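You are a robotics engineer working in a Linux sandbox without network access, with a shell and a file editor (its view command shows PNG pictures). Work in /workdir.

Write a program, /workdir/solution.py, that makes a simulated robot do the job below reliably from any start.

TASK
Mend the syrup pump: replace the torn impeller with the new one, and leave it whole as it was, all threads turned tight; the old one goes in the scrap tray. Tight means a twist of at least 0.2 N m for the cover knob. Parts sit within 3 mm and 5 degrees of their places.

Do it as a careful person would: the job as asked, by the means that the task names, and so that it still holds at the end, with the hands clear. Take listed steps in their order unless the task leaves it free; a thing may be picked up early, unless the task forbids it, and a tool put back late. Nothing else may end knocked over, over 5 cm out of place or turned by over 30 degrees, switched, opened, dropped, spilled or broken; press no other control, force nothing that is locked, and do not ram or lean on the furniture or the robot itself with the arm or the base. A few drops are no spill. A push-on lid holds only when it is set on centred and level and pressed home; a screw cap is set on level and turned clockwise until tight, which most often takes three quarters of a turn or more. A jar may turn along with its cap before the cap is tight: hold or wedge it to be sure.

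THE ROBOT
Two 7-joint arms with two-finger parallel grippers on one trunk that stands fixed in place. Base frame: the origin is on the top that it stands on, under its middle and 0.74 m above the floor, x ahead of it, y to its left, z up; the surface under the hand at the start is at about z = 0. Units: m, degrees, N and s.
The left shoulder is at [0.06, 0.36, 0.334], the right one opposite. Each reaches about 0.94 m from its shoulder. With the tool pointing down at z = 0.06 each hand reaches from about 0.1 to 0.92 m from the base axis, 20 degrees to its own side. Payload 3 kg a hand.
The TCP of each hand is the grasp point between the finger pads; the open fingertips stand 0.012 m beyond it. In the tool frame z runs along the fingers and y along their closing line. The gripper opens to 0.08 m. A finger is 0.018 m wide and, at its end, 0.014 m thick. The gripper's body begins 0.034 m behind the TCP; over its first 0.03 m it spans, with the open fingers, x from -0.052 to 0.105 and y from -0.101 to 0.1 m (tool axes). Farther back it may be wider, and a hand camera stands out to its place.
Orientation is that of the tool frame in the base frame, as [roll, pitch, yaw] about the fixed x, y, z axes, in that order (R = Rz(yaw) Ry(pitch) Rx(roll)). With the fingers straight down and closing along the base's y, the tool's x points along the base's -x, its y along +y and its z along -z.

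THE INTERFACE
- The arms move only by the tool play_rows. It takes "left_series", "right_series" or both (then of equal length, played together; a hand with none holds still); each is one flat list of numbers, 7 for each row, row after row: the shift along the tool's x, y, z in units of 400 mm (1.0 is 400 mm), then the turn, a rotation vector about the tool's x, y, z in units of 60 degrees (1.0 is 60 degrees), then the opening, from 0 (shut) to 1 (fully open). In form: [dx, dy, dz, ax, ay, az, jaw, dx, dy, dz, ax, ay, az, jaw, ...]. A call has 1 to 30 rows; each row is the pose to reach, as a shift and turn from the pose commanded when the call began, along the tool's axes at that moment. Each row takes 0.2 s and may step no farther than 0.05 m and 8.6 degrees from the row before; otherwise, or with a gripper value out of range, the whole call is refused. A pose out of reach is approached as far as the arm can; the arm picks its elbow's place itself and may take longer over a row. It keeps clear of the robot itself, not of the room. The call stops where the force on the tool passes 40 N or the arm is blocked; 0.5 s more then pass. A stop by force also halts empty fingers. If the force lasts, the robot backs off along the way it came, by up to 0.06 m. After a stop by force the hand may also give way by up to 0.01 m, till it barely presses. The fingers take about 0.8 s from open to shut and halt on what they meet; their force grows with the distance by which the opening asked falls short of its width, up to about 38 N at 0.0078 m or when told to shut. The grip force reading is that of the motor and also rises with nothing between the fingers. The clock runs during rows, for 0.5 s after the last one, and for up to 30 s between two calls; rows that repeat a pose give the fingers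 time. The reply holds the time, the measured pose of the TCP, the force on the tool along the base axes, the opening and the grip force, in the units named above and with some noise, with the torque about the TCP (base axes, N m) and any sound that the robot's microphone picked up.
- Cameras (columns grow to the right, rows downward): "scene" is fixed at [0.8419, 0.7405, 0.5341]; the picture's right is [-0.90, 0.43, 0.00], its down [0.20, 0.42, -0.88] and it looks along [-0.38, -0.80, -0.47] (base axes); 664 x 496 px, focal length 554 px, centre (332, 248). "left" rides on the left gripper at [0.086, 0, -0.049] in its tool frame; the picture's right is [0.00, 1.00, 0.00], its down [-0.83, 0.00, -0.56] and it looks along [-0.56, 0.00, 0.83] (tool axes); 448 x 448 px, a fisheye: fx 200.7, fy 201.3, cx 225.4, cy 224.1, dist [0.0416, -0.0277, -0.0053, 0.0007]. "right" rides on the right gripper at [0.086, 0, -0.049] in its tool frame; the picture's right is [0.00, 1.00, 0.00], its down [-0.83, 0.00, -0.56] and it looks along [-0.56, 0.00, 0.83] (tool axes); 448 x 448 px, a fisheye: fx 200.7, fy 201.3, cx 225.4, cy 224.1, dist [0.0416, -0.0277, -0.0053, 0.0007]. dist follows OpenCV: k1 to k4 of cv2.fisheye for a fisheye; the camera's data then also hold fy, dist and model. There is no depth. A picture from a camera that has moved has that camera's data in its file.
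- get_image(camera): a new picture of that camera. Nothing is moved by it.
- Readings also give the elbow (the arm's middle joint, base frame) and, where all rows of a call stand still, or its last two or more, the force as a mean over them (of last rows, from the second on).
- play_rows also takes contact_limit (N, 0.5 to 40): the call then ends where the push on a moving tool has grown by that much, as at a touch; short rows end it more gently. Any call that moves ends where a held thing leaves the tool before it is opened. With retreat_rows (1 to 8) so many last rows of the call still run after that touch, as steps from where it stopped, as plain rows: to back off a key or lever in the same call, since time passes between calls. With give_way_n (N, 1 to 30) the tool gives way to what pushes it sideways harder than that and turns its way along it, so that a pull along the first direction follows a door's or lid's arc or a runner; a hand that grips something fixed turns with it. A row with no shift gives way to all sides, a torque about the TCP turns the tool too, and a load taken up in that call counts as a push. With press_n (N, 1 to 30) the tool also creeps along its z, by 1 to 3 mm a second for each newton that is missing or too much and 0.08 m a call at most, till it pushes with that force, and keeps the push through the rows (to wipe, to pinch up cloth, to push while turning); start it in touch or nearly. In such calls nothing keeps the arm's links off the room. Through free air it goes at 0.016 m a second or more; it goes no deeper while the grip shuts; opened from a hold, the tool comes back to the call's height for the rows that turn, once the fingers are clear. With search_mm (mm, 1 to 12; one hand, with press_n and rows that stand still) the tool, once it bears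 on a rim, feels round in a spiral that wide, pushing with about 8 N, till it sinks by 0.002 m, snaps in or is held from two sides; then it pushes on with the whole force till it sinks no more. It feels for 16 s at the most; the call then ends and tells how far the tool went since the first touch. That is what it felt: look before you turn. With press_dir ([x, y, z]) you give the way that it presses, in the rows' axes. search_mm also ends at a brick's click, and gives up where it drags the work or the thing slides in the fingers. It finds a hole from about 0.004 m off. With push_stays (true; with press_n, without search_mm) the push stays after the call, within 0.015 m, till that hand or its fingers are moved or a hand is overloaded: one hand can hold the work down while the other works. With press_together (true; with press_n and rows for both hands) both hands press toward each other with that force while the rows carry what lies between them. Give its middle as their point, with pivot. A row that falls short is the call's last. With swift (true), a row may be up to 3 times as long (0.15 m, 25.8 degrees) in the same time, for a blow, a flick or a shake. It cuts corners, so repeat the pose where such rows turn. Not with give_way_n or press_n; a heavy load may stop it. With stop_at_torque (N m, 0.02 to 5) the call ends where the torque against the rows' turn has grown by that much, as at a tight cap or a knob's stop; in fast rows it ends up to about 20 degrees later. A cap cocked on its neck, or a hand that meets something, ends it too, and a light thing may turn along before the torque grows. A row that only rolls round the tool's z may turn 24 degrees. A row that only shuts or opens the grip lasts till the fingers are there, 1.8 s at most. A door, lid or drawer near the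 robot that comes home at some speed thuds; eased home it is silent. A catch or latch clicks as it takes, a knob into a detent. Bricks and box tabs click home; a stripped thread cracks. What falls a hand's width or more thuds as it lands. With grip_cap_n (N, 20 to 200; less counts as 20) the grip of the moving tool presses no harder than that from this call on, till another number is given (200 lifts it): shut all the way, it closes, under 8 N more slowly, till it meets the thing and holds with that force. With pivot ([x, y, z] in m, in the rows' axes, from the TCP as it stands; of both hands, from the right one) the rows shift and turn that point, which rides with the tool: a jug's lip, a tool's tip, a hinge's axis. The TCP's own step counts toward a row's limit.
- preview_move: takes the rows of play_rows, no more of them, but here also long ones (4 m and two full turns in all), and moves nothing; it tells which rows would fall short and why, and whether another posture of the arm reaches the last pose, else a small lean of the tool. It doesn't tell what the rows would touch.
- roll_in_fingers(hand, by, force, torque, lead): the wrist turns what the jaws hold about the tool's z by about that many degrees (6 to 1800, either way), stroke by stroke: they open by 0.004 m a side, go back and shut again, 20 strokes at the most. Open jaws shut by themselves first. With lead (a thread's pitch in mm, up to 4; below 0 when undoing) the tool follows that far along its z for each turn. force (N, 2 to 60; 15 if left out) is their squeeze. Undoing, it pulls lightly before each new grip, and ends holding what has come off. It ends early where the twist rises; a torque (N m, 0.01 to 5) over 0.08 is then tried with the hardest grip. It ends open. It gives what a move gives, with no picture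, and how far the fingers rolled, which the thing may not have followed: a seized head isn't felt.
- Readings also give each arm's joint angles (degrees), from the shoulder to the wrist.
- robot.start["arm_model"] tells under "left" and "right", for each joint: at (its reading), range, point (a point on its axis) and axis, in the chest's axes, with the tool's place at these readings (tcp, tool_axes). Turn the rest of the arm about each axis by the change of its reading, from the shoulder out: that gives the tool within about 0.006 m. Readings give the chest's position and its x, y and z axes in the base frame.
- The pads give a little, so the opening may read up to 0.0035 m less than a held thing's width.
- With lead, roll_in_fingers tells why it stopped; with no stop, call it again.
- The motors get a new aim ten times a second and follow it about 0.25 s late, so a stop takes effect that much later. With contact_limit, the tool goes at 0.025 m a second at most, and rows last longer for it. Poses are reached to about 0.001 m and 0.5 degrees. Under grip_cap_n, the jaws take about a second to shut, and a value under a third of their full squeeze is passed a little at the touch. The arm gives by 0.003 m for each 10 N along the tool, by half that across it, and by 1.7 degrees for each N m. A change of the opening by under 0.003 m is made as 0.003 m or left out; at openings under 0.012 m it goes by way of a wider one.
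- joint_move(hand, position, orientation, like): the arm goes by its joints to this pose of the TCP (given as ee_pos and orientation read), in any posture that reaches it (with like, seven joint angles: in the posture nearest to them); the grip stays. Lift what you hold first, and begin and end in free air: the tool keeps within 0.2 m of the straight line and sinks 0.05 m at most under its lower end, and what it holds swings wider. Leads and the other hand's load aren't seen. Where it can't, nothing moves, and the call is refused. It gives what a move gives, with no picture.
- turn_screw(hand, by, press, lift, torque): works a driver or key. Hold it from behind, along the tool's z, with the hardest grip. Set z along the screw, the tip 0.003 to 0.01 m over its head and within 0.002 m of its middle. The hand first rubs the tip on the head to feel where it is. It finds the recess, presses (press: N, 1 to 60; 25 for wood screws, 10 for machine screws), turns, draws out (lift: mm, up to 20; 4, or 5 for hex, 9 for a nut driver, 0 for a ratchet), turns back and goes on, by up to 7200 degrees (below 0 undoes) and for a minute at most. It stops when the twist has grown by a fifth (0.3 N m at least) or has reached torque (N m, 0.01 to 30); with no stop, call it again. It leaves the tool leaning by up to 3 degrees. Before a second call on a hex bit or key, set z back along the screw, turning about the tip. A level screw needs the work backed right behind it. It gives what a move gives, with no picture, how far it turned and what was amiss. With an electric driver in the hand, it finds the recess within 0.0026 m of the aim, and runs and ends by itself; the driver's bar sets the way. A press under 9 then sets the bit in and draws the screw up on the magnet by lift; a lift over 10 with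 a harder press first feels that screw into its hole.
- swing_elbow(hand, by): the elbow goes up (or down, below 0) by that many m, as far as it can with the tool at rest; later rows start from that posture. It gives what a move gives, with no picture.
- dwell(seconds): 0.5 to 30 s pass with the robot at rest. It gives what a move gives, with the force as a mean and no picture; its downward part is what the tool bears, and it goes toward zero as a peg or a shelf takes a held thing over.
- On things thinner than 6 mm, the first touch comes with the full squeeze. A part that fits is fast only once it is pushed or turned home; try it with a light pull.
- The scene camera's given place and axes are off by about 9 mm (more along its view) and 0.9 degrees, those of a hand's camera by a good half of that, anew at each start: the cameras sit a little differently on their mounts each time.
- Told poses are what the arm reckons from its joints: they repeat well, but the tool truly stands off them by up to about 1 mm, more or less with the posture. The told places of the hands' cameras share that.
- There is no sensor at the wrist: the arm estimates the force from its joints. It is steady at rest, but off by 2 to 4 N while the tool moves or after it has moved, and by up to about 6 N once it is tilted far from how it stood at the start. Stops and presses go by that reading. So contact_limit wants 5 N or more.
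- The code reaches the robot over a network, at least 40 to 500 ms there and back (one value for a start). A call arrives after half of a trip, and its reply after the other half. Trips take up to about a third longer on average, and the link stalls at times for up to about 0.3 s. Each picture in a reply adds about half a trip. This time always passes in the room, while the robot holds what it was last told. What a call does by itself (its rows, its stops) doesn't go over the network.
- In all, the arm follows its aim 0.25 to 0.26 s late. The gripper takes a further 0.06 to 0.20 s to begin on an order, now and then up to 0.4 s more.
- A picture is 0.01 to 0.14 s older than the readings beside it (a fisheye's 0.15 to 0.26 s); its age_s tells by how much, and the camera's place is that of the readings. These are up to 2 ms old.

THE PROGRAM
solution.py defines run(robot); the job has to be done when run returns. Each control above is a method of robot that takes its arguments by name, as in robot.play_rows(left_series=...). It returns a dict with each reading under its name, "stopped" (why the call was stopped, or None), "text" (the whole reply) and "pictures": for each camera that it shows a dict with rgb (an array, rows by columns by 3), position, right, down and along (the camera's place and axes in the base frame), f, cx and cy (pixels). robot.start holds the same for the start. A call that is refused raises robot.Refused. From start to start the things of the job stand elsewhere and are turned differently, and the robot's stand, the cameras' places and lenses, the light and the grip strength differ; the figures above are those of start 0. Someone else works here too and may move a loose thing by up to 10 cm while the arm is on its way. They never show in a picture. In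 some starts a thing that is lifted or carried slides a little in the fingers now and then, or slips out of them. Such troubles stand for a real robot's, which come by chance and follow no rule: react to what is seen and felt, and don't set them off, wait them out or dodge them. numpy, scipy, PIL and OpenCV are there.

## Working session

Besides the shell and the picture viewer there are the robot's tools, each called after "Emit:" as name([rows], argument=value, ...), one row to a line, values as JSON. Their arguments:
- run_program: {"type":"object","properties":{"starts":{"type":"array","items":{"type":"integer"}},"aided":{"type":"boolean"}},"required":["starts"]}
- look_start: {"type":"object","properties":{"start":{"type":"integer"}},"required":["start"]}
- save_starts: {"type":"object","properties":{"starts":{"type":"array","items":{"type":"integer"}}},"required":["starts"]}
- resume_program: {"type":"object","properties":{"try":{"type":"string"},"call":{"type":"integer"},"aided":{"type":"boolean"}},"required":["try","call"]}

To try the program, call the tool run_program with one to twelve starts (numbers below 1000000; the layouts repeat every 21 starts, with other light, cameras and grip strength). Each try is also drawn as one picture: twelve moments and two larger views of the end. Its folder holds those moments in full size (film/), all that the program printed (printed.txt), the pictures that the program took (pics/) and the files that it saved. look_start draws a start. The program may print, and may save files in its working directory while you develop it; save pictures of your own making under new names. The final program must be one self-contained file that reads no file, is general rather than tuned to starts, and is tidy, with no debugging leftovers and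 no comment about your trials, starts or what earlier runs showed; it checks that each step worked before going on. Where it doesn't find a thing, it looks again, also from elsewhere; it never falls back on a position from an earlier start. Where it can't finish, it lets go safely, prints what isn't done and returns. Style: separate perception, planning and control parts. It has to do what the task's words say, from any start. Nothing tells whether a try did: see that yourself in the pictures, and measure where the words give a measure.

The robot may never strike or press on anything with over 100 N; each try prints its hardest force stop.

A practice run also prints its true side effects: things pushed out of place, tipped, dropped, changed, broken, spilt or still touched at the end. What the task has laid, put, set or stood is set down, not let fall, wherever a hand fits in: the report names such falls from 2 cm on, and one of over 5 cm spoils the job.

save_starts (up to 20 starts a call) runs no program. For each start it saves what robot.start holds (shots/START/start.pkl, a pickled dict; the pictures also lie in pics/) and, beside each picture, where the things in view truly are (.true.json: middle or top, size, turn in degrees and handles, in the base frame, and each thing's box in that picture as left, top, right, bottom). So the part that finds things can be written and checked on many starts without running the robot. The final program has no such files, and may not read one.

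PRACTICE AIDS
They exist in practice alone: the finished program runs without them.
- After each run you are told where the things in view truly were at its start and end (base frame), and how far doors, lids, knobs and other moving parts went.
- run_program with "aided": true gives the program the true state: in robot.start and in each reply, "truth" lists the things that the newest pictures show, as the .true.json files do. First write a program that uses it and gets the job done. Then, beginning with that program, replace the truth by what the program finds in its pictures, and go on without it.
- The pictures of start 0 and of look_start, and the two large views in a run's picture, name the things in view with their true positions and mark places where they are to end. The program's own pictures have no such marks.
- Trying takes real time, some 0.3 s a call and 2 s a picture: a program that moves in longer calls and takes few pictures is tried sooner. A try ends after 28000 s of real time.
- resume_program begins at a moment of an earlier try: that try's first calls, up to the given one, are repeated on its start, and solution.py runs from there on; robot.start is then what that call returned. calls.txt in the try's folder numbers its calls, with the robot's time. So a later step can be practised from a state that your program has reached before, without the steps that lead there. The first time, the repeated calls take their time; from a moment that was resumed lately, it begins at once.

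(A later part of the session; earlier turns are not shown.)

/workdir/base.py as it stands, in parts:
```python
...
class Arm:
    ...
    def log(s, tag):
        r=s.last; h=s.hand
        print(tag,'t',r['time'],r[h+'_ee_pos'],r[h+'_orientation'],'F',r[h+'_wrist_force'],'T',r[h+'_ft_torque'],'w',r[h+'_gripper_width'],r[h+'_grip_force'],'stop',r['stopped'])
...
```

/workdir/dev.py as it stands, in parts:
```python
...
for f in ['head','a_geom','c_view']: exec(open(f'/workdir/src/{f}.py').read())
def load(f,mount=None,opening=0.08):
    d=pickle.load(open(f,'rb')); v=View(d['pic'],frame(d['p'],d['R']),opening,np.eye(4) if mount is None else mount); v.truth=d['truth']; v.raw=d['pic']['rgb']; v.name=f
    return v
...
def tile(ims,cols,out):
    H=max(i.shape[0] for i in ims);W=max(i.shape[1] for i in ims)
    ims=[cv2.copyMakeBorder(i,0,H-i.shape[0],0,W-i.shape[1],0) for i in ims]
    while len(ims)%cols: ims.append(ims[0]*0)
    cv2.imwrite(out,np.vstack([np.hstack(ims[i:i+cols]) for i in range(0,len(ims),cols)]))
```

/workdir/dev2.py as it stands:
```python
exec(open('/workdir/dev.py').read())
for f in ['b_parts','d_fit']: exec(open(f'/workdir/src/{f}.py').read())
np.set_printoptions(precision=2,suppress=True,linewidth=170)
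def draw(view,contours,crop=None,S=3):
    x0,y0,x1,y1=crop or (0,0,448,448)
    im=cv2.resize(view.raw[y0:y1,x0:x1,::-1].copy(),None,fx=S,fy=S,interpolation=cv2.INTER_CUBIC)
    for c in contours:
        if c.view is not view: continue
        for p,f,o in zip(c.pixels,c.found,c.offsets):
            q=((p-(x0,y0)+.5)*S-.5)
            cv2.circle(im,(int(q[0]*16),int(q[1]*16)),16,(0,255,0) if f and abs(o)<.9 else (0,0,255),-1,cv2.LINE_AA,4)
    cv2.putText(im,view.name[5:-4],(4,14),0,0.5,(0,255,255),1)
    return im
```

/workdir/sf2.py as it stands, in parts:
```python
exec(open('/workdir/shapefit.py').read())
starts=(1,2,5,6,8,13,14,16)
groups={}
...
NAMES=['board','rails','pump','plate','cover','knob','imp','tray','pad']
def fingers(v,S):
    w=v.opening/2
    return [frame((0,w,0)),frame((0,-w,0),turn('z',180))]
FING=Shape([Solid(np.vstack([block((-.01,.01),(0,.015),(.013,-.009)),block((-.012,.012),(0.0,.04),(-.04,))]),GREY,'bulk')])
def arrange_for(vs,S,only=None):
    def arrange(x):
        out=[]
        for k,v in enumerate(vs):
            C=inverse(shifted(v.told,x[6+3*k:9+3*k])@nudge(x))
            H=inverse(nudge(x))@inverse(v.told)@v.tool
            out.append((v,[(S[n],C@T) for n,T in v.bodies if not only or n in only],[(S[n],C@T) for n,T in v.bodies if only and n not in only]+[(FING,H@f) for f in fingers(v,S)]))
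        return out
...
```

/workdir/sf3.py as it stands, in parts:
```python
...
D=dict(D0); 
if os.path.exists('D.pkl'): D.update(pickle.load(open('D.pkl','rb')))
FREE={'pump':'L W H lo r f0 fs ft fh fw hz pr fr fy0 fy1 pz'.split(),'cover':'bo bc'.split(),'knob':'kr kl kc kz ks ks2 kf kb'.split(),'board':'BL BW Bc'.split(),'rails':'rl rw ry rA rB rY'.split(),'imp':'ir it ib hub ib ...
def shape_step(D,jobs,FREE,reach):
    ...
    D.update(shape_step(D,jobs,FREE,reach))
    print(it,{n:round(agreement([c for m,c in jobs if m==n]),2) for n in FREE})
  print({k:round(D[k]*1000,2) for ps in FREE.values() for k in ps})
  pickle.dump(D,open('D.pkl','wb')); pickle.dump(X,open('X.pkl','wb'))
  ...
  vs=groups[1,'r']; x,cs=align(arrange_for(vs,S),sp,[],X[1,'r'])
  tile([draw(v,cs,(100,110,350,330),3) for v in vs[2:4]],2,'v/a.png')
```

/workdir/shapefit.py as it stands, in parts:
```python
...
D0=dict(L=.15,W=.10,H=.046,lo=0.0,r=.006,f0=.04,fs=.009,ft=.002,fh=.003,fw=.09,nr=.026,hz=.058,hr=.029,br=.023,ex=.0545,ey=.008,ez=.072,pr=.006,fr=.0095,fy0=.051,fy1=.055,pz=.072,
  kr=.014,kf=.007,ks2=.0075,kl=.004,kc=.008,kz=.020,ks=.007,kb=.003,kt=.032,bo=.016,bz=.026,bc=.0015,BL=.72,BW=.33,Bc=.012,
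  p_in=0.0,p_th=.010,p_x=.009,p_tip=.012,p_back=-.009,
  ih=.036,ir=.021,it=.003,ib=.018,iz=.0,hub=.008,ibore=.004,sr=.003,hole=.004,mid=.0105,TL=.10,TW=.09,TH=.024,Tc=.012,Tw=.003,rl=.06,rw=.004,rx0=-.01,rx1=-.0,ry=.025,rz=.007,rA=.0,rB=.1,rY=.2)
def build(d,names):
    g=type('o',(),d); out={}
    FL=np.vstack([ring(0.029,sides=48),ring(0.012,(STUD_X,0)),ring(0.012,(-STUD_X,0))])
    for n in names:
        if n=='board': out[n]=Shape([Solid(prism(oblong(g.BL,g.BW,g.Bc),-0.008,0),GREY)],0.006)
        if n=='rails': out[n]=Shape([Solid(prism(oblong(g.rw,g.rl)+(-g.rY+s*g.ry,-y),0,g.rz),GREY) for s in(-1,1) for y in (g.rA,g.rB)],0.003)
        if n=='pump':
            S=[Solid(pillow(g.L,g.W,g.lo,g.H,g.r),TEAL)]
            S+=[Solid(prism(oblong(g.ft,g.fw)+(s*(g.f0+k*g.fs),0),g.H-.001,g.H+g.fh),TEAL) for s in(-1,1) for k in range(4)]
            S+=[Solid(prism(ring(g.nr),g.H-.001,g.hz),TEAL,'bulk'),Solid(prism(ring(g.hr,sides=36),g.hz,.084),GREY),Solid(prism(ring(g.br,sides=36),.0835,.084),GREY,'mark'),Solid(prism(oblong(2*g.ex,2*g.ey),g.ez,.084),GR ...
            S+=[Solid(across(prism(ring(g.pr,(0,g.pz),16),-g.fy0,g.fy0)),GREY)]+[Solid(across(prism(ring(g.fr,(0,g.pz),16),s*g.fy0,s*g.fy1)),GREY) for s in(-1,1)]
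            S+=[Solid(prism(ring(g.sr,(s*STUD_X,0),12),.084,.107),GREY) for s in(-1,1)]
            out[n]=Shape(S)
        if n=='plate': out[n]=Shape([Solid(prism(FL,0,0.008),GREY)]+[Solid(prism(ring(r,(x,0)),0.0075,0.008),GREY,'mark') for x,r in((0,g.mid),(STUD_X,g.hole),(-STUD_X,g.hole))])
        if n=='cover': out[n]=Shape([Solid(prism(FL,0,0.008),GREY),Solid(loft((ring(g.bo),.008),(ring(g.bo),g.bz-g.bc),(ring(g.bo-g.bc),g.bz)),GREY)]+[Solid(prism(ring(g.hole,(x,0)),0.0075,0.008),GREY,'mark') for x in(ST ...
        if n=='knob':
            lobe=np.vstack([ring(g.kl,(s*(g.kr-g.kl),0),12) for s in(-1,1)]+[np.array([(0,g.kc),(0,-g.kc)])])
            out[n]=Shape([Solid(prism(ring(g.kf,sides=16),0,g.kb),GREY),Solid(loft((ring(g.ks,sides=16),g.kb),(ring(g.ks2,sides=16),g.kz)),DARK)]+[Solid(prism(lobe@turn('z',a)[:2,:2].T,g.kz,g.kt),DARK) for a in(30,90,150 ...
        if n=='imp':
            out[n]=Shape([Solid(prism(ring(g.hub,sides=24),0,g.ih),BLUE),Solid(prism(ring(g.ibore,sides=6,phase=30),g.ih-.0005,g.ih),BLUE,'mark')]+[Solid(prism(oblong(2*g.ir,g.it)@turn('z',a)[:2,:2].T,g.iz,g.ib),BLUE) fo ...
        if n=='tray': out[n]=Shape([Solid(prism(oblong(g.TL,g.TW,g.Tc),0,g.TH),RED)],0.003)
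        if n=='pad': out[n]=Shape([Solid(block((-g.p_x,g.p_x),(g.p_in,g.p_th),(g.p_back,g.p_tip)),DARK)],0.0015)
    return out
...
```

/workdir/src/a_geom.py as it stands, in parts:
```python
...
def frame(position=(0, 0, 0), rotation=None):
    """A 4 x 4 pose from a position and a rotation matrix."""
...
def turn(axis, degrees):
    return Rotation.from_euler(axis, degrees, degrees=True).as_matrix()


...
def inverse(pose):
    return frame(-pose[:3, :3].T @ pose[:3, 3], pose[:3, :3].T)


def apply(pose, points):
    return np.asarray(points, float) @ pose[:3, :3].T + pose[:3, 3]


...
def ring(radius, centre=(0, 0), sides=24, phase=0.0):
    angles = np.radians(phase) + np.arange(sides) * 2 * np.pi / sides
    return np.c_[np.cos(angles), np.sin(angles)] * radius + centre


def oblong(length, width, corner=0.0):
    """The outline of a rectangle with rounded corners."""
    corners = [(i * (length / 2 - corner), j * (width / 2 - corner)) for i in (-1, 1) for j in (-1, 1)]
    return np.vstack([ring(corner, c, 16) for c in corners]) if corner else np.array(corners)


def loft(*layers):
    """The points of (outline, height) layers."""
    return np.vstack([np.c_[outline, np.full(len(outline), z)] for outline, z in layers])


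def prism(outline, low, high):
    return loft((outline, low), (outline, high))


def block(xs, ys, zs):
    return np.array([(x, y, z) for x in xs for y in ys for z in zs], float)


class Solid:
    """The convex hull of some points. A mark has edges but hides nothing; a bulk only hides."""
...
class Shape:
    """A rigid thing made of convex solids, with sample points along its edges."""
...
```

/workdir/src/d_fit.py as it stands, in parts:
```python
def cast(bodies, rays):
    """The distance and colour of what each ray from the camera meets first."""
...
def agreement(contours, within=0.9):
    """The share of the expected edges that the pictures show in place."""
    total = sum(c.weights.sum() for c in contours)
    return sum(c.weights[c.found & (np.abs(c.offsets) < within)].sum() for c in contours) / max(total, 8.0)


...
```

View /workdir/v/a.png

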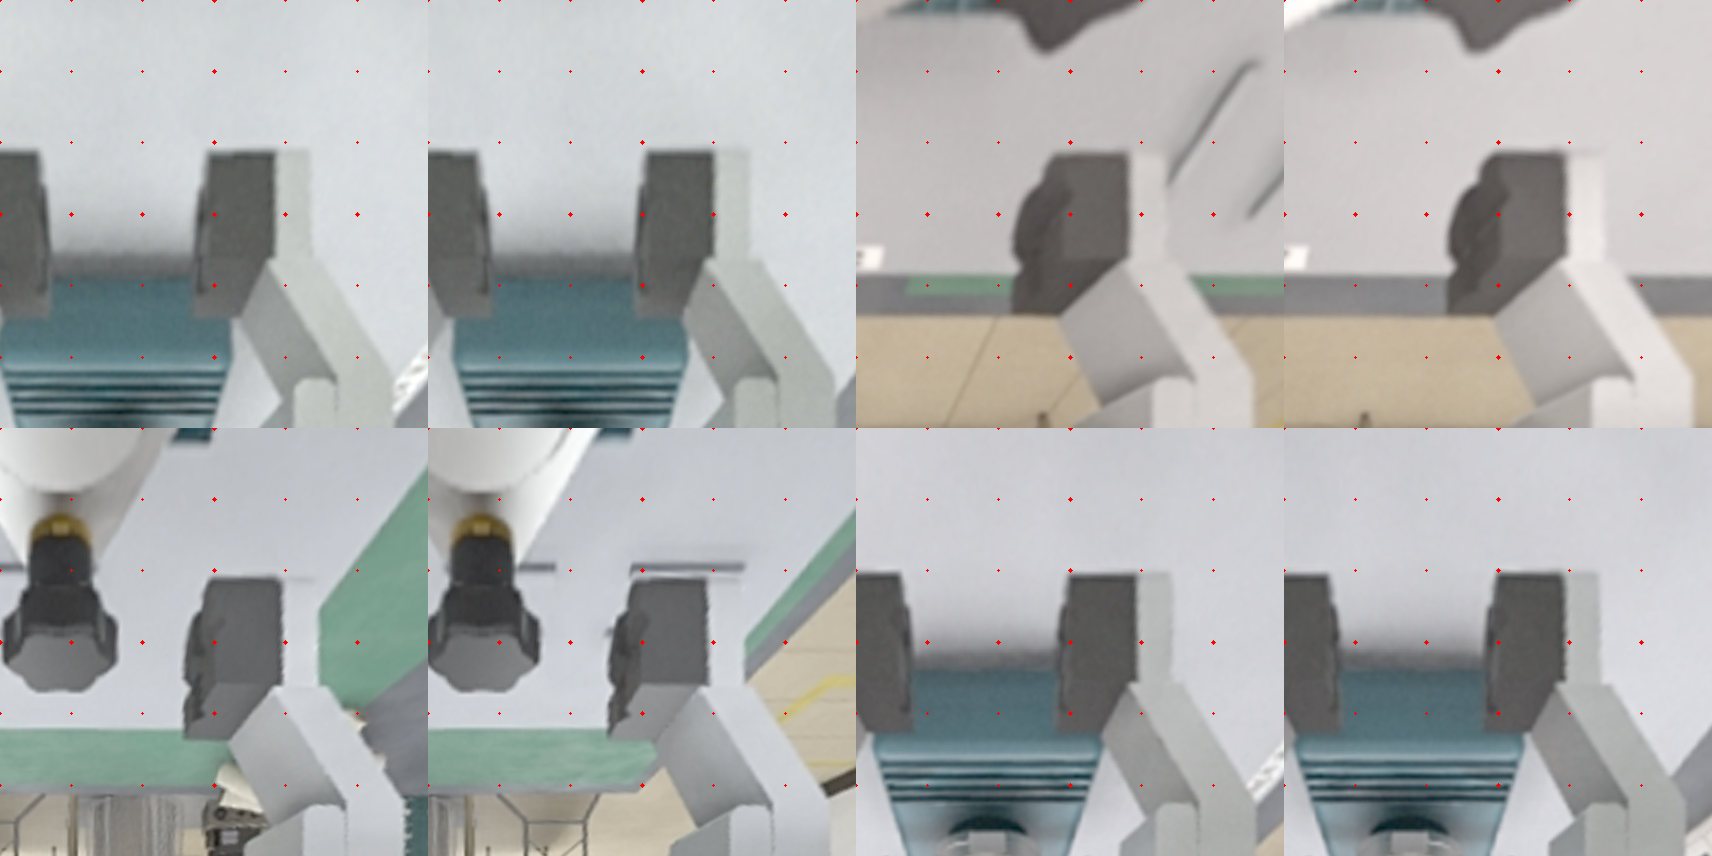

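```bash
cd /workdir && cat > t2.py <<'E'
exec(open('/workdir/sf2.py').read().split("if __name__")[0])
for s in (0,1,2,3):
    d=pickle.load(open(f'shots/{s}/start.pkl','rb'))
    for h in('left','right'):
        T=frame(d[h+'_ee_pos'],Rotation.from_euler('xyz',d[h+'_orientation'],degrees=True).as_matrix()); p=d['pictures'][h]
        print(s,h,d[h+'_ee_pos'],apply(inverse(T),p['position'])*1000,p['f'],p['fy'],p['cx'],p['cy'],p['dist'])
print(list(p.keys()))
X=pickle.load(open('X.pkl','rb'))
for h in 'rl':
  for k in range(5):
    print(h,k)
    print('  cam-tool (base axes)',np.array([(groups[s,h][k].told[:3,3]-apply(groups[s,h][k].tool,[.086,0,-.049]))*1000 for s in starts]).T.round(1).tolist())
    print('  fitted offset       ',np.array([X[s,h][6+3*k:9+3*k]*1000 for s in starts]).T.round(1).tolist())
E
python3 t2.py
```

```text
0 left [0.4163, 0.3401, 0.3514] [ 85.5  -0.3 -48.7] 200.7 201.3 225.4 224.1 [ 0.04 -0.03 -0.01  0.  ]
0 right [0.629, -0.1717, 0.3788] [ 85.5   0.3 -49.4] 200.7 201.3 225.4 224.1 [ 0.04 -0.03 -0.01  0.  ]
1 left [0.4225, 0.3072, 0.3455] [ 86.8    0.05 -48.8 ] 200.7 201.3 225.4 224.1 [ 0.04 -0.03 -0.01  0.  ]
1 right [0.6684, -0.1799, 0.3771] [ 86.2  -0.3 -49.4] 200.7 201.3 225.4 224.1 [ 0.04 -0.03 -0.01  0.  ]
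2 left [0.4844, 0.4008, 0.3586] [ 84.9  -0.1 -48.8] 200.7 201.3 225.4 224.1 [ 0.04 -0.03 -0.01  0.  ]
2 right [0.6176, -0.1601, 0.3393] [ 85.3    0.35 -49.5 ] 200.7 201.3 225.4 224.1 [ 0.04 -0.03 -0.01  0.  ]
3 left [0.5163, 0.2513, 0.3922] [ 86.5   0.  -49. ] 200.7 201.3 225.4 224.1 [ 0.04 -0.03 -0.01  0.  ]
3 right [0.633, -0.2194, 0.3968] [ 86.49  -0.25 -49.45] 200.7 201.3 225.4 224.1 [ 0.04 -0.03 -0.01  0.  ]
['position', 'right', 'down', 'along', 'f', 'cx', 'cy', 'fy', 'dist', 'model', 'age_s', 'rgb']
r 0
  cam-tool (base axes) [[-0.6, 0.7, 0.2, -0.5, 0.6, 0.1, 0.5, -0.1], [-0.2, -0.0, -0.4, -0.5, -0.1, 0.7, -0.6, -0.6], [-0.0, 0.4, 0.6, 0.6, 0.6, 0.4, 0.9, 0.5]]
  fitted offset        [[1.3, -0.6, -0.4, 1.0, 0.3, 0.3, -0.1, 0.1], [0.0, -0.2, 0.3, 0.3, -0.3, -0.3, 0.3, 1.0], [0.7, 0.1, -0.2, 0.1, -0.1, 0.1, 0.0, 0.1]]
r 1
  cam-tool (base axes) [[-0.2, 0.6, 0.4, -0.8, 0.6, 0.5, 0.6, -0.2], [-0.1, 0.4, -0.1, -0.1, 0.1, 0.2, -0.7, -0.6], [0.6, 0.8, 0.4, 0.5, 0.5, 0.6, 0.7, 0.4]]
  fitted offset        [[0.6, -0.6, -0.1, 1.3, -0.1, 0.1, -0.5, 0.3], [0.1, -0.5, 0.3, 0.3, -0.5, -0.1, 0.5, 0.8], [-0.2, -0.1, 0.2, 0.1, 0.0, -0.1, -0.1, -0.0]]
r 2
  cam-tool (base axes) [[-0.5, 0.7, 0.3, -0.6, 0.7, 0.3, 0.3, -0.6], [-0.1, 0.4, -0.6, -0.3, -0.1, 0.3, -0.5, -0.5], [0.5, 0.6, 0.3, 0.5, 0.6, 0.5, 0.9, 0.6]]
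  fitted offset        [[0.4, -0.5, -0.2, 0.8, -0.3, -0.3, 0.0, 0.5], [-0.3, -0.1, 0.4, -0.1, 0.0, -0.2, 0.4, 0.2], [-0.3, -0.0, 0.2, -0.1, -0.1, -0.0, -0.1, -0.3]]
r 3
  cam-tool (base axes) [[-0.5, 0.6, 0.4, -0.5, 0.4, 0.3, 0.4, -0.1], [-0.4, 0.3, -0.4, -0.4, -0.2, 0.3, -0.7, -0.6], [0.7, 0.5, 0.5, 0.6, 0.3, 0.3, 0.3, 0.2]]
  fitted offset        [[0.7, -1.1, -0.0, 1.3, -0.4, -0.2, -0.1, 0.7], [-0.5, 0.5, 0.6, -0.5, 0.1, -0.3, 1.0, 0.6], [-0.3, 0.4, 0.1, -0.3, 0.4, 0.1, 0.3, -0.0]]
r 4
  cam-tool (base axes) [[-0.8, 0.9, 0.0, -0.3, 0.7, 0.4, 0.7, -0.1], [-0.2, 0.2, -0.2, 0.2, 0.2, 0.2, -0.3, -0.6], [0.5, 0.6, 0.3, 0.9, 0.5, 0.6, 0.5, 0.2]]
  fitted offset        [[0.2, -0.8, 0.2, 0.3, -0.6, 0.1, -0.2, 0.6], [-0.8, 0.1, 0.0, -0.7, -0.5, -0.4, 0.1, 0.1], [-0.2, -0.1, -0.1, -0.3, -0.1, -0.1, 0.0, 0.1]]
l 0
  cam-tool (base axes) [[-1.3, 0.9, 0.2, -0.7, 0.7, 0.7, 0.2, -0.8], [0.0, 0.2, -0.4, -0.0, -0.1, 0.3, -0.6, -0.3], [0.1, -0.0, -0.3, -0.3, -0.3, -0.4, -0.2, -0.3]]
  fitted offset        [[0.5, -0.9, 0.0, 0.4, 0.1, -0.0, 0.2, 1.0], [-0.2, 0.7, 0.3, -0.1, 0.3, -0.0, 0.7, 0.4], [-0.1, 0.4, 0.2, -0.0, 0.4, 0.3, 0.0, -0.2]]
l 1
  cam-tool (base axes) [[-0.6, 0.8, 0.4, -0.6, 0.6, 1.3, -0.1, -0.3], [0.4, -0.0, -0.5, 0.3, -0.4, 0.2, -0.6, -0.5], [0.0, -0.1, 0.0, -0.1, -0.5, 0.2, -0.2, -0.0]]
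  fitted offset        [[-0.0, -0.7, -0.1, 0.4, 0.1, -0.8, 0.5, 0.6], [-0.9, 0.2, 0.1, -0.7, 0.3, -0.5, 0.9, 0.3], [0.0, 0.1, -0.2, -0.1, 0.1, 0.0, -0.1, -0.1]]
l 2
  cam-tool (base axes) [[-0.5, 0.9, -0.2, -0.7, 0.4, 0.3, -0.0, -0.5], [0.0, -0.2, -0.7, 0.3, -0.5, -0.1, -0.9, -0.6], [-0.3, -0.1, -0.1, -0.4, -0.4, -0.6, -0.2, -0.2]]
  fitted offset        [[0.6, -1.0, 0.0, 0.5, 0.2, -0.0, -0.2, 0.1], [-0.4, -0.1, 0.4, -0.4, 0.1, -0.4, 0.6, 0.4], [0.2, -0.2, -0.4, -0.1, 0.1, -0.1, 0.0, -0.2]]
l 3
  cam-tool (base axes) [[-0.6, 0.8, 0.4, -0.6, 0.5, 0.8, 0.3, -0.6], [0.1, 0.1, -0.4, 0.0, -0.3, 0.2, -1.0, -0.6], [-0.1, -0.2, -0.3, -0.3, -0.2, -0.4, -0.3, -0.5]]
  fitted offset        [[0.6, -1.7, -0.7, 0.8, -0.2, -0.3, -0.7, 0.5], [0.1, -0.5, 0.2, 0.3, 0.6, -0.6, 1.3, 1.1], [-0.2, 0.2, 0.3, -0.0, -0.2, 0.0, 0.2, 0.2]]
l 4
  cam-tool (base axes) [[-0.6, 0.6, 0.4, -0.8, 1.0, 0.8, 0.3, -0.3], [0.2, 0.0, -0.7, 0.1, -0.2, 0.2, -0.6, -0.5], [-0.2, -0.1, -0.5, -0.4, -0.1, -0.5, -0.4, -0.4]]
  fitted offset        [[0.6, -0.5, -0.1, 0.6, -0.1, 0.0, -0.2, 0.2], [0.3, 0.2, 0.2, 0.2, 0.2, -0.1, 0.9, 0.6], [0.0, -0.1, 0.2, -0.0, -0.3, -0.0, -0.1, -0.1]]
```

```bash
cd /workdir
cat > src/c_view.py <<'E'
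class View:
    """One picture of a hand's fisheye camera, with the tool's pose and the camera's place on the tool."""

    def __init__(self, picture, tool, opening, mount):
        self.image = cv2.GaussianBlur(picture["rgb"].astype(np.float32), (0, 0), 0.6)
        self.tool, self.opening, self.mount = tool, opening, mount
        self.focal = np.array([picture["f"], picture.get("fy", picture["f"])])
        self.centre = np.array([picture["cx"], picture["cy"]]) - 0.5
        self.lens = np.r_[np.asarray(picture["dist"])[::-1], 1.0]
        self.maps = {}

    @property
    def camera(self):
        return self.tool @ self.mount

    def pixels(self, points):
        """The pixels of points given in the camera's frame."""
        radius = np.maximum(np.hypot(points[..., 0], points[..., 1]), 1e-9)
        angle = np.minimum(np.arctan2(radius, points[..., 2]), 1.35)
        scale = angle * np.polyval(self.lens, angle ** 2) / radius
        return points[..., :2] * scale[..., None] * self.focal + self.centre

    def rays(self, pixels):
        """Unit rays through pixels, in the camera's frame."""
        flat = (np.asarray(pixels, float) - self.centre) / self.focal
        radius = np.maximum(np.linalg.norm(flat, axis=-1), 1e-9)
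        angles = np.linspace(0, 1.35, 200)
        angle = np.interp(radius, angles * np.polyval(self.lens, angles ** 2), angles)
        return np.concatenate([flat * (np.sin(angle) / radius)[..., None], np.cos(angle)[..., None]], axis=-1)

    def project(self, points):
        return self.pixels(apply(inverse(self.camera), points))

    def inside(self, pixels, margin=8):
        return np.linalg.norm(pixels - self.centre, axis=-1) < min(self.image.shape[:2]) / 2 - margin

    def clear(self, pixels):
        """Which pixels the gripper's own body leaves free."""
        rays = self.rays(pixels) @ self.mount[:3, :3].T
        return rays[..., 2] > -0.27 * rays[..., 0]
E
python3 - <<'E'
s=open('/workdir/dev.py').read()
s=s.replace("v=View(d['pic'],frame(d['p'],d['R']),opening,np.eye(4) if mount is None else mount);","v=View(d['pic'],frame(d['p'],d['R']),opening,M0 if mount is None else mount); v.told=v.tool@M0;")
s=s.replace("def load(","M0=frame((.086,0,-.049),Rotation.from_euler('xyz',(-34.25,0,90),degrees=True).as_matrix())\ndef load(")
open('/workdir/dev.py','w').write(s)
s=open('/workdir/shapefit.py').read()
s=s.replace("            S+=[Solid(prism(oblong(g.ft,g.fw)+(s*(g.f0+k*g.fs),0),g.H-.001,g.H+g.fh),TEAL) for s in(-1,1) for k in range(4)]\n","")
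s=s.replace("-g.fy0,g.fy0)),GREY)]","-g.fy0,g.fy0)),GREY,'bulk')]")
s=s.replace("Solid(prism(ring(g.hr,sides=36),g.hz,.084),GREY)","Solid(prism(ring(g.hr,sides=36),g.hz,.084),GREY)")
s=s.replace("[Solid(block((-g.p_x,g.p_x),(g.p_in,g.p_th),(g.p_back,g.p_tip)),DARK)]","[Solid(np.vstack([block((-g.p_x,g.p_x),(g.p_in,g.p_th),(g.p_back,)),block((-g.p_x,g.p_x),(g.p_in2,g.p_th2),(g.p_tip,))]),DARK)]")
s=s.replace("p_in=0.0,","p_in=0.0,p_in2=0.0,p_th2=.009,kch=.001,")
s=s.replace("Solid(prism(lobe@turn('z',a)[:2,:2].T,g.kz,g.kt),DARK)","Solid(loft(*[(lobe@turn('z',a)[:2,:2].T*k,z) for k,z in((1,g.kz),(1,g.kt-.002),(1-g.kch/.0147,g.kt))]),DARK)")
open('/workdir/shapefit.py','w').write(s)
s=open('/workdir/sf2.py').read()
s=s.replace("[(S[n],C@T) for n,T in v.bodies if not only or n in only],","[(S[n],C@T) for n,T in v.bodies if not only or n in only]+[(S['pad'],H@f) for f in fingers(v,S) if not only or 'pad' in only],")
s=s.replace("FING=Shape([Solid(np.vstack([block((-.01,.01),(0,.015),(.013,-.009)),block((-.012,.012),(0.0,.04),(-.04,))]),GREY,'bulk')])","FING=Shape([Solid(block((-.009,.0088),(.0095,.015),(.009,-.007)),GREY,'bulk'),Solid(np.vstack([block((-.009,.009),(.008,.016),(-.007,)),block((-.011,.011),(0.017,.028),(-.024,))]),GREY,'bulk'),Solid(block((-.011,.011),(0.012,.028),(-.024,-.04)),GREY,'bulk')])")
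open('/workdir/sf2.py','w').write(s)
s=open('/workdir/sf3.py').read()
s=s.replace("'L W H lo r f0 fs ft fh fw hz pr fr fy0 fy1 pz'","'L W H lo r hz fr fy0 fy1 pz'").replace("'kr kl kc kz ks ks2 kf kb'","'kr kl kc kz ks ks2 kf kb kch'").replace(",'tray':'TL TW Tc'.split()",",'pad':'p_in p_in2 p_th p_th2 p_tip p_back'.split()").replace("'rails':'rl rw ry rA rB rY'.split(),","")
s=s.replace("FREE={","if len(sys.argv)>1: D.update(pr=.007,p_tip=.009,p_back=-.0065,p_th=.009,rw=.005,rY=.2,TL=.1,TW=.09)\nFREE={")
s=s.replace("  print({k:round","  print('offset rms',np.sqrt(np.mean([X[k][6:].reshape(-1,3)**2 for k in X],(0,1)))*1000)\n  print({k:round")
s=s.replace("round(agreement([c for m,c in jobs if m==n]),2)","round(float(agreement([c for m,c in jobs if m==n])),2)")
s=s.replace("tile([draw(v,cs,(100,110,350,330),3) for v in vs[2:4]],2,'v/a.png')","tile([draw(v,cs,(100,130,350,360),3) for v in vs[2:4]],2,'v/a.png')")
open('/workdir/sf3.py','w').write(s)
E
python3 sf3.py 1
```

```text
0 {'pump': 0.84, 'cover': 0.8, 'knob': 0.65, 'board': 1.0, 'imp': 0.8, 'pad': 0.43}
1 {'pump': 0.87, 'cover': 0.83, 'knob': 0.67, 'board': 1.0, 'imp': 0.81, 'pad': 0.6}
2 {'pump': 0.87, 'cover': 0.83, 'knob': 0.69, 'board': 1.0, 'imp': 0.81, 'pad': 0.6}
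3 {'pump': 0.89, 'cover': 0.86, 'knob': 0.72, 'board': 1.0, 'imp': 0.82, 'pad': 0.61}
4 {'pump': 0.88, 'cover': 0.86, 'knob': 0.72, 'board': 1.0, 'imp': 0.83, 'pad': 0.61}
5 {'pump': 0.88, 'cover': 0.85, 'knob': 0.72, 'board': 1.0, 'imp': 0.83, 'pad': 0.61}
offset rms [0.26 0.3  0.14]
{'L': 149.97, 'W': 99.68, 'H': 47.28, 'lo': 1.29, 'r': 8.2, 'hz': 58.02, 'fr': 10.82, 'fy0': 52.33, 'fy1': 55.01, 'pz': 71.02, 'bo': 16.07, 'bc': 1.98, 'kr': 14.9, 'kl': 5.65, 'kc': 12.94, 'kz': 21.63, 'ks': 8.19, 'ks2': 8.71, 'kf': 8.28, 'kb': 2.97, 'kch': 1.41, 'BL': 719.84, 'BW': 329.17, 'Bc': 11.74, 'ir': 20.55, 'it': 2.95, 'ib': 18.99, 'hub': 8.91, 'ibore': 4.18, 'p_in': 0.24, 'p_in2': -0.17, 'p_th': 8.98, 'p_th2': 9.53, 'p_tip': 9.38, 'p_back': -5.55}
```

View /workdir/v/a.png

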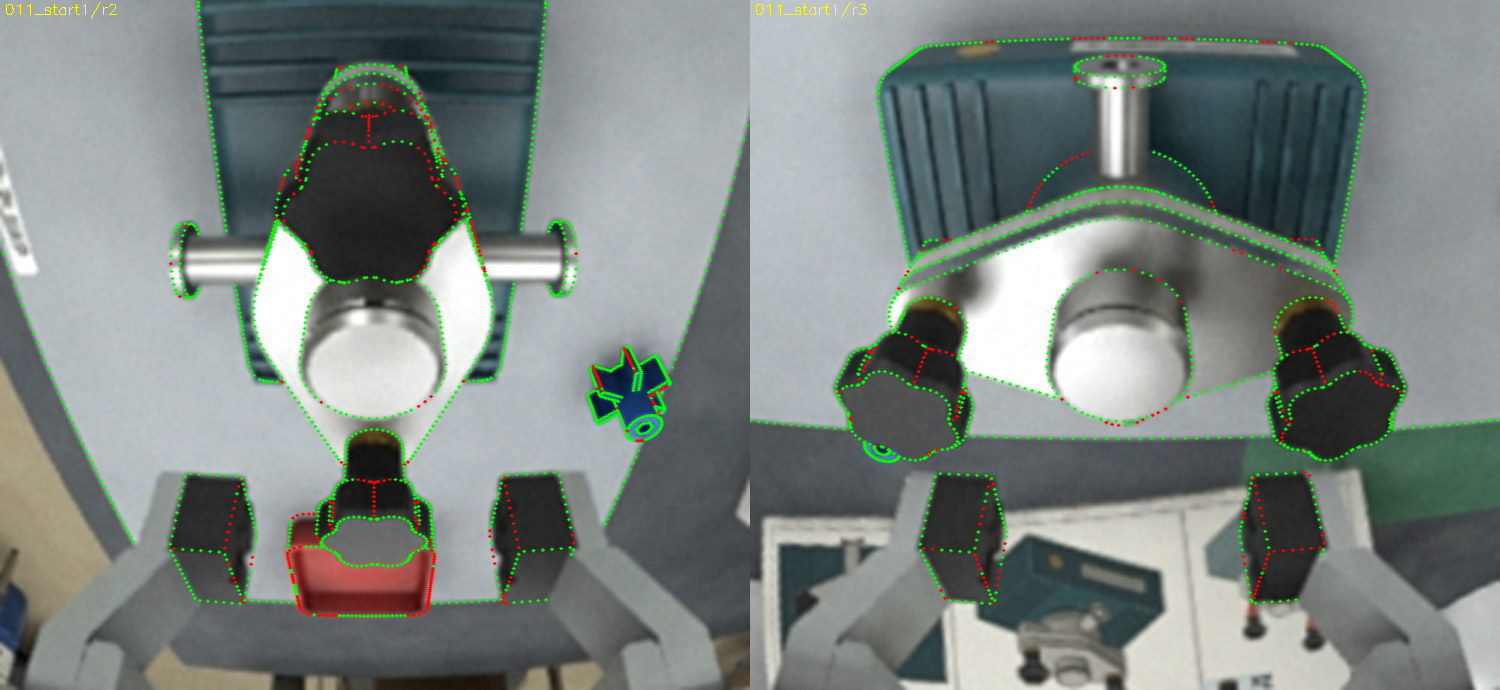

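```bash
cd /workdir && cat > t2.py <<'E'
exec(open('/workdir/sf2.py').read().split("if __name__")[0])
X=pickle.load(open('X.pkl','rb')); D=dict(D0); D.update(pickle.load(open('D.pkl','rb'))); S=build(D,NAMES)
g=np.stack(np.meshgrid(np.arange(0,448,2.),np.arange(0,448,2.)),-1)
import collections
st=collections.defaultdict(list)
for key,vs in groups.items():
    for view,f,h in arrange_for(vs,S)(X[key]):
        px=g.reshape(-1,2); ok=view.inside(px)&view.clear(px)
        d,c=cast(f+h,view.rays(px)); c=c.reshape(g.shape[:2]); im=view.image[::2,::2]
        pix=view.image[::3,::3].reshape(-1,3); mx=pix.max(1); neutral=pix[(pix.min(1)>0.75*mx)&(mx>40)]
        ref=np.median(neutral[neutral.sum(1)>np.median(neutral.sum(1))*0.9],0)
        n=np.log((im+6)/(ref+6))
        for col in range(0,6):
            m=cv2.erode(((c==col)&ok.reshape(c.shape)).astype(np.uint8),np.ones((3,3)))>0
            if m.sum()>5: st[col].append(np.c_[n[m].mean(1),n[m][:,1]-n[m][:,0],n[m][:,2]-n[m][:,1]][::3])
        if view is vs[1]: print(key,ref)
for col,name in enumerate('none GREY TEAL DARK BLUE RED'.split()):
    a=np.vstack(st[col]); print(name,'lum',np.percentile(a[:,0],[1,10,50,90,99]),'g-r',np.percentile(a[:,1],[1,10,50,90,99]),'b-g',np.percentile(a[:,2],[1,10,50,90,99]))
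ims=[]
im=np.zeros((500,1000,3),np.uint8)
for col,cl in ((0,(0,128,128)),(1,(200,200,200)),(2,(255,255,0)),(3,(255,0,255)),(4,(255,80,0)),(5,(0,0,255))):
    a=np.vstack(st[col]); a=a[np.random.randint(0,len(a),6000)]
    im[np.clip(350-a[:,2]*200,0,499).astype(int),np.clip(250+a[:,1]*200,0,499).astype(int)]=cl
    im[np.clip(100-a[:,0]*150,0,499).astype(int),np.clip(750+a[:,1]*200,500,999).astype(int)]=cl
cv2.imwrite('v/a.png',im)
E
python3 t2.py
```

```text
(1, 'r') [176.65 182.24 183.26]
(1, 'l') [169.03 168.59 178.42]
(2, 'r') [168.23 174.35 175.18]
(2, 'l') [178.17 181.02 179.59]
(5, 'r') [160.11 159.59 161.23]
(5, 'l') [191.67 187.46 177.45]
(6, 'r') [149.64 155.23 163.46]
(6, 'l') [176.35 178.52 184.83]
(8, 'r') [182.   174.59 172.03]
(8, 'l') [192.83 186.05 172.87]
(13, 'r') [176.25 182.03 193.24]
(13, 'l') [170.04 180.7  195.92]
(14, 'r') [183.53 182.3  185.98]
(14, 'l') [210.81 206.73 213.64]
(16, 'r') [169.   162.59 159.  ]
(16, 'l') [167.75 165.39 162.97]
none lum [-1.45 -0.93 -0.54  0.    0.25] g-r [-0.12 -0.09  0.    0.33  0.4 ] b-g [-0.26 -0.21 -0.07  0.03  0.05]
GREY lum [-0.66 -0.2  -0.01  0.11  0.33] g-r [-0.03 -0.    0.01  0.02  0.04] b-g [-0.06 -0.01  0.01  0.02  0.04]
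TEAL lum [-1.47 -1.15 -0.8  -0.49 -0.34] g-r [0.09 0.16 0.28 0.39 0.47] b-g [0.01 0.04 0.06 0.08 0.1 ]
DARK lum [-1.89 -1.54 -1.18 -0.88 -0.41] g-r [-0.06 -0.03 -0.02  0.01  0.03] b-g [-0.08 -0.04 -0.01  0.01  0.03]
BLUE lum [-1.99 -1.56 -1.06 -0.39 -0.26] g-r [0.39 0.44 0.61 0.75 1.02] b-g [0.43 0.46 0.58 0.65 0.85]
RED lum [-1.43 -1.19 -0.45 -0.29 -0.2 ] g-r [-1.28 -1.12 -0.77 -0.62 -0.53] b-g [-0.18 -0.11 -0.06 -0.03 -0.01]
```

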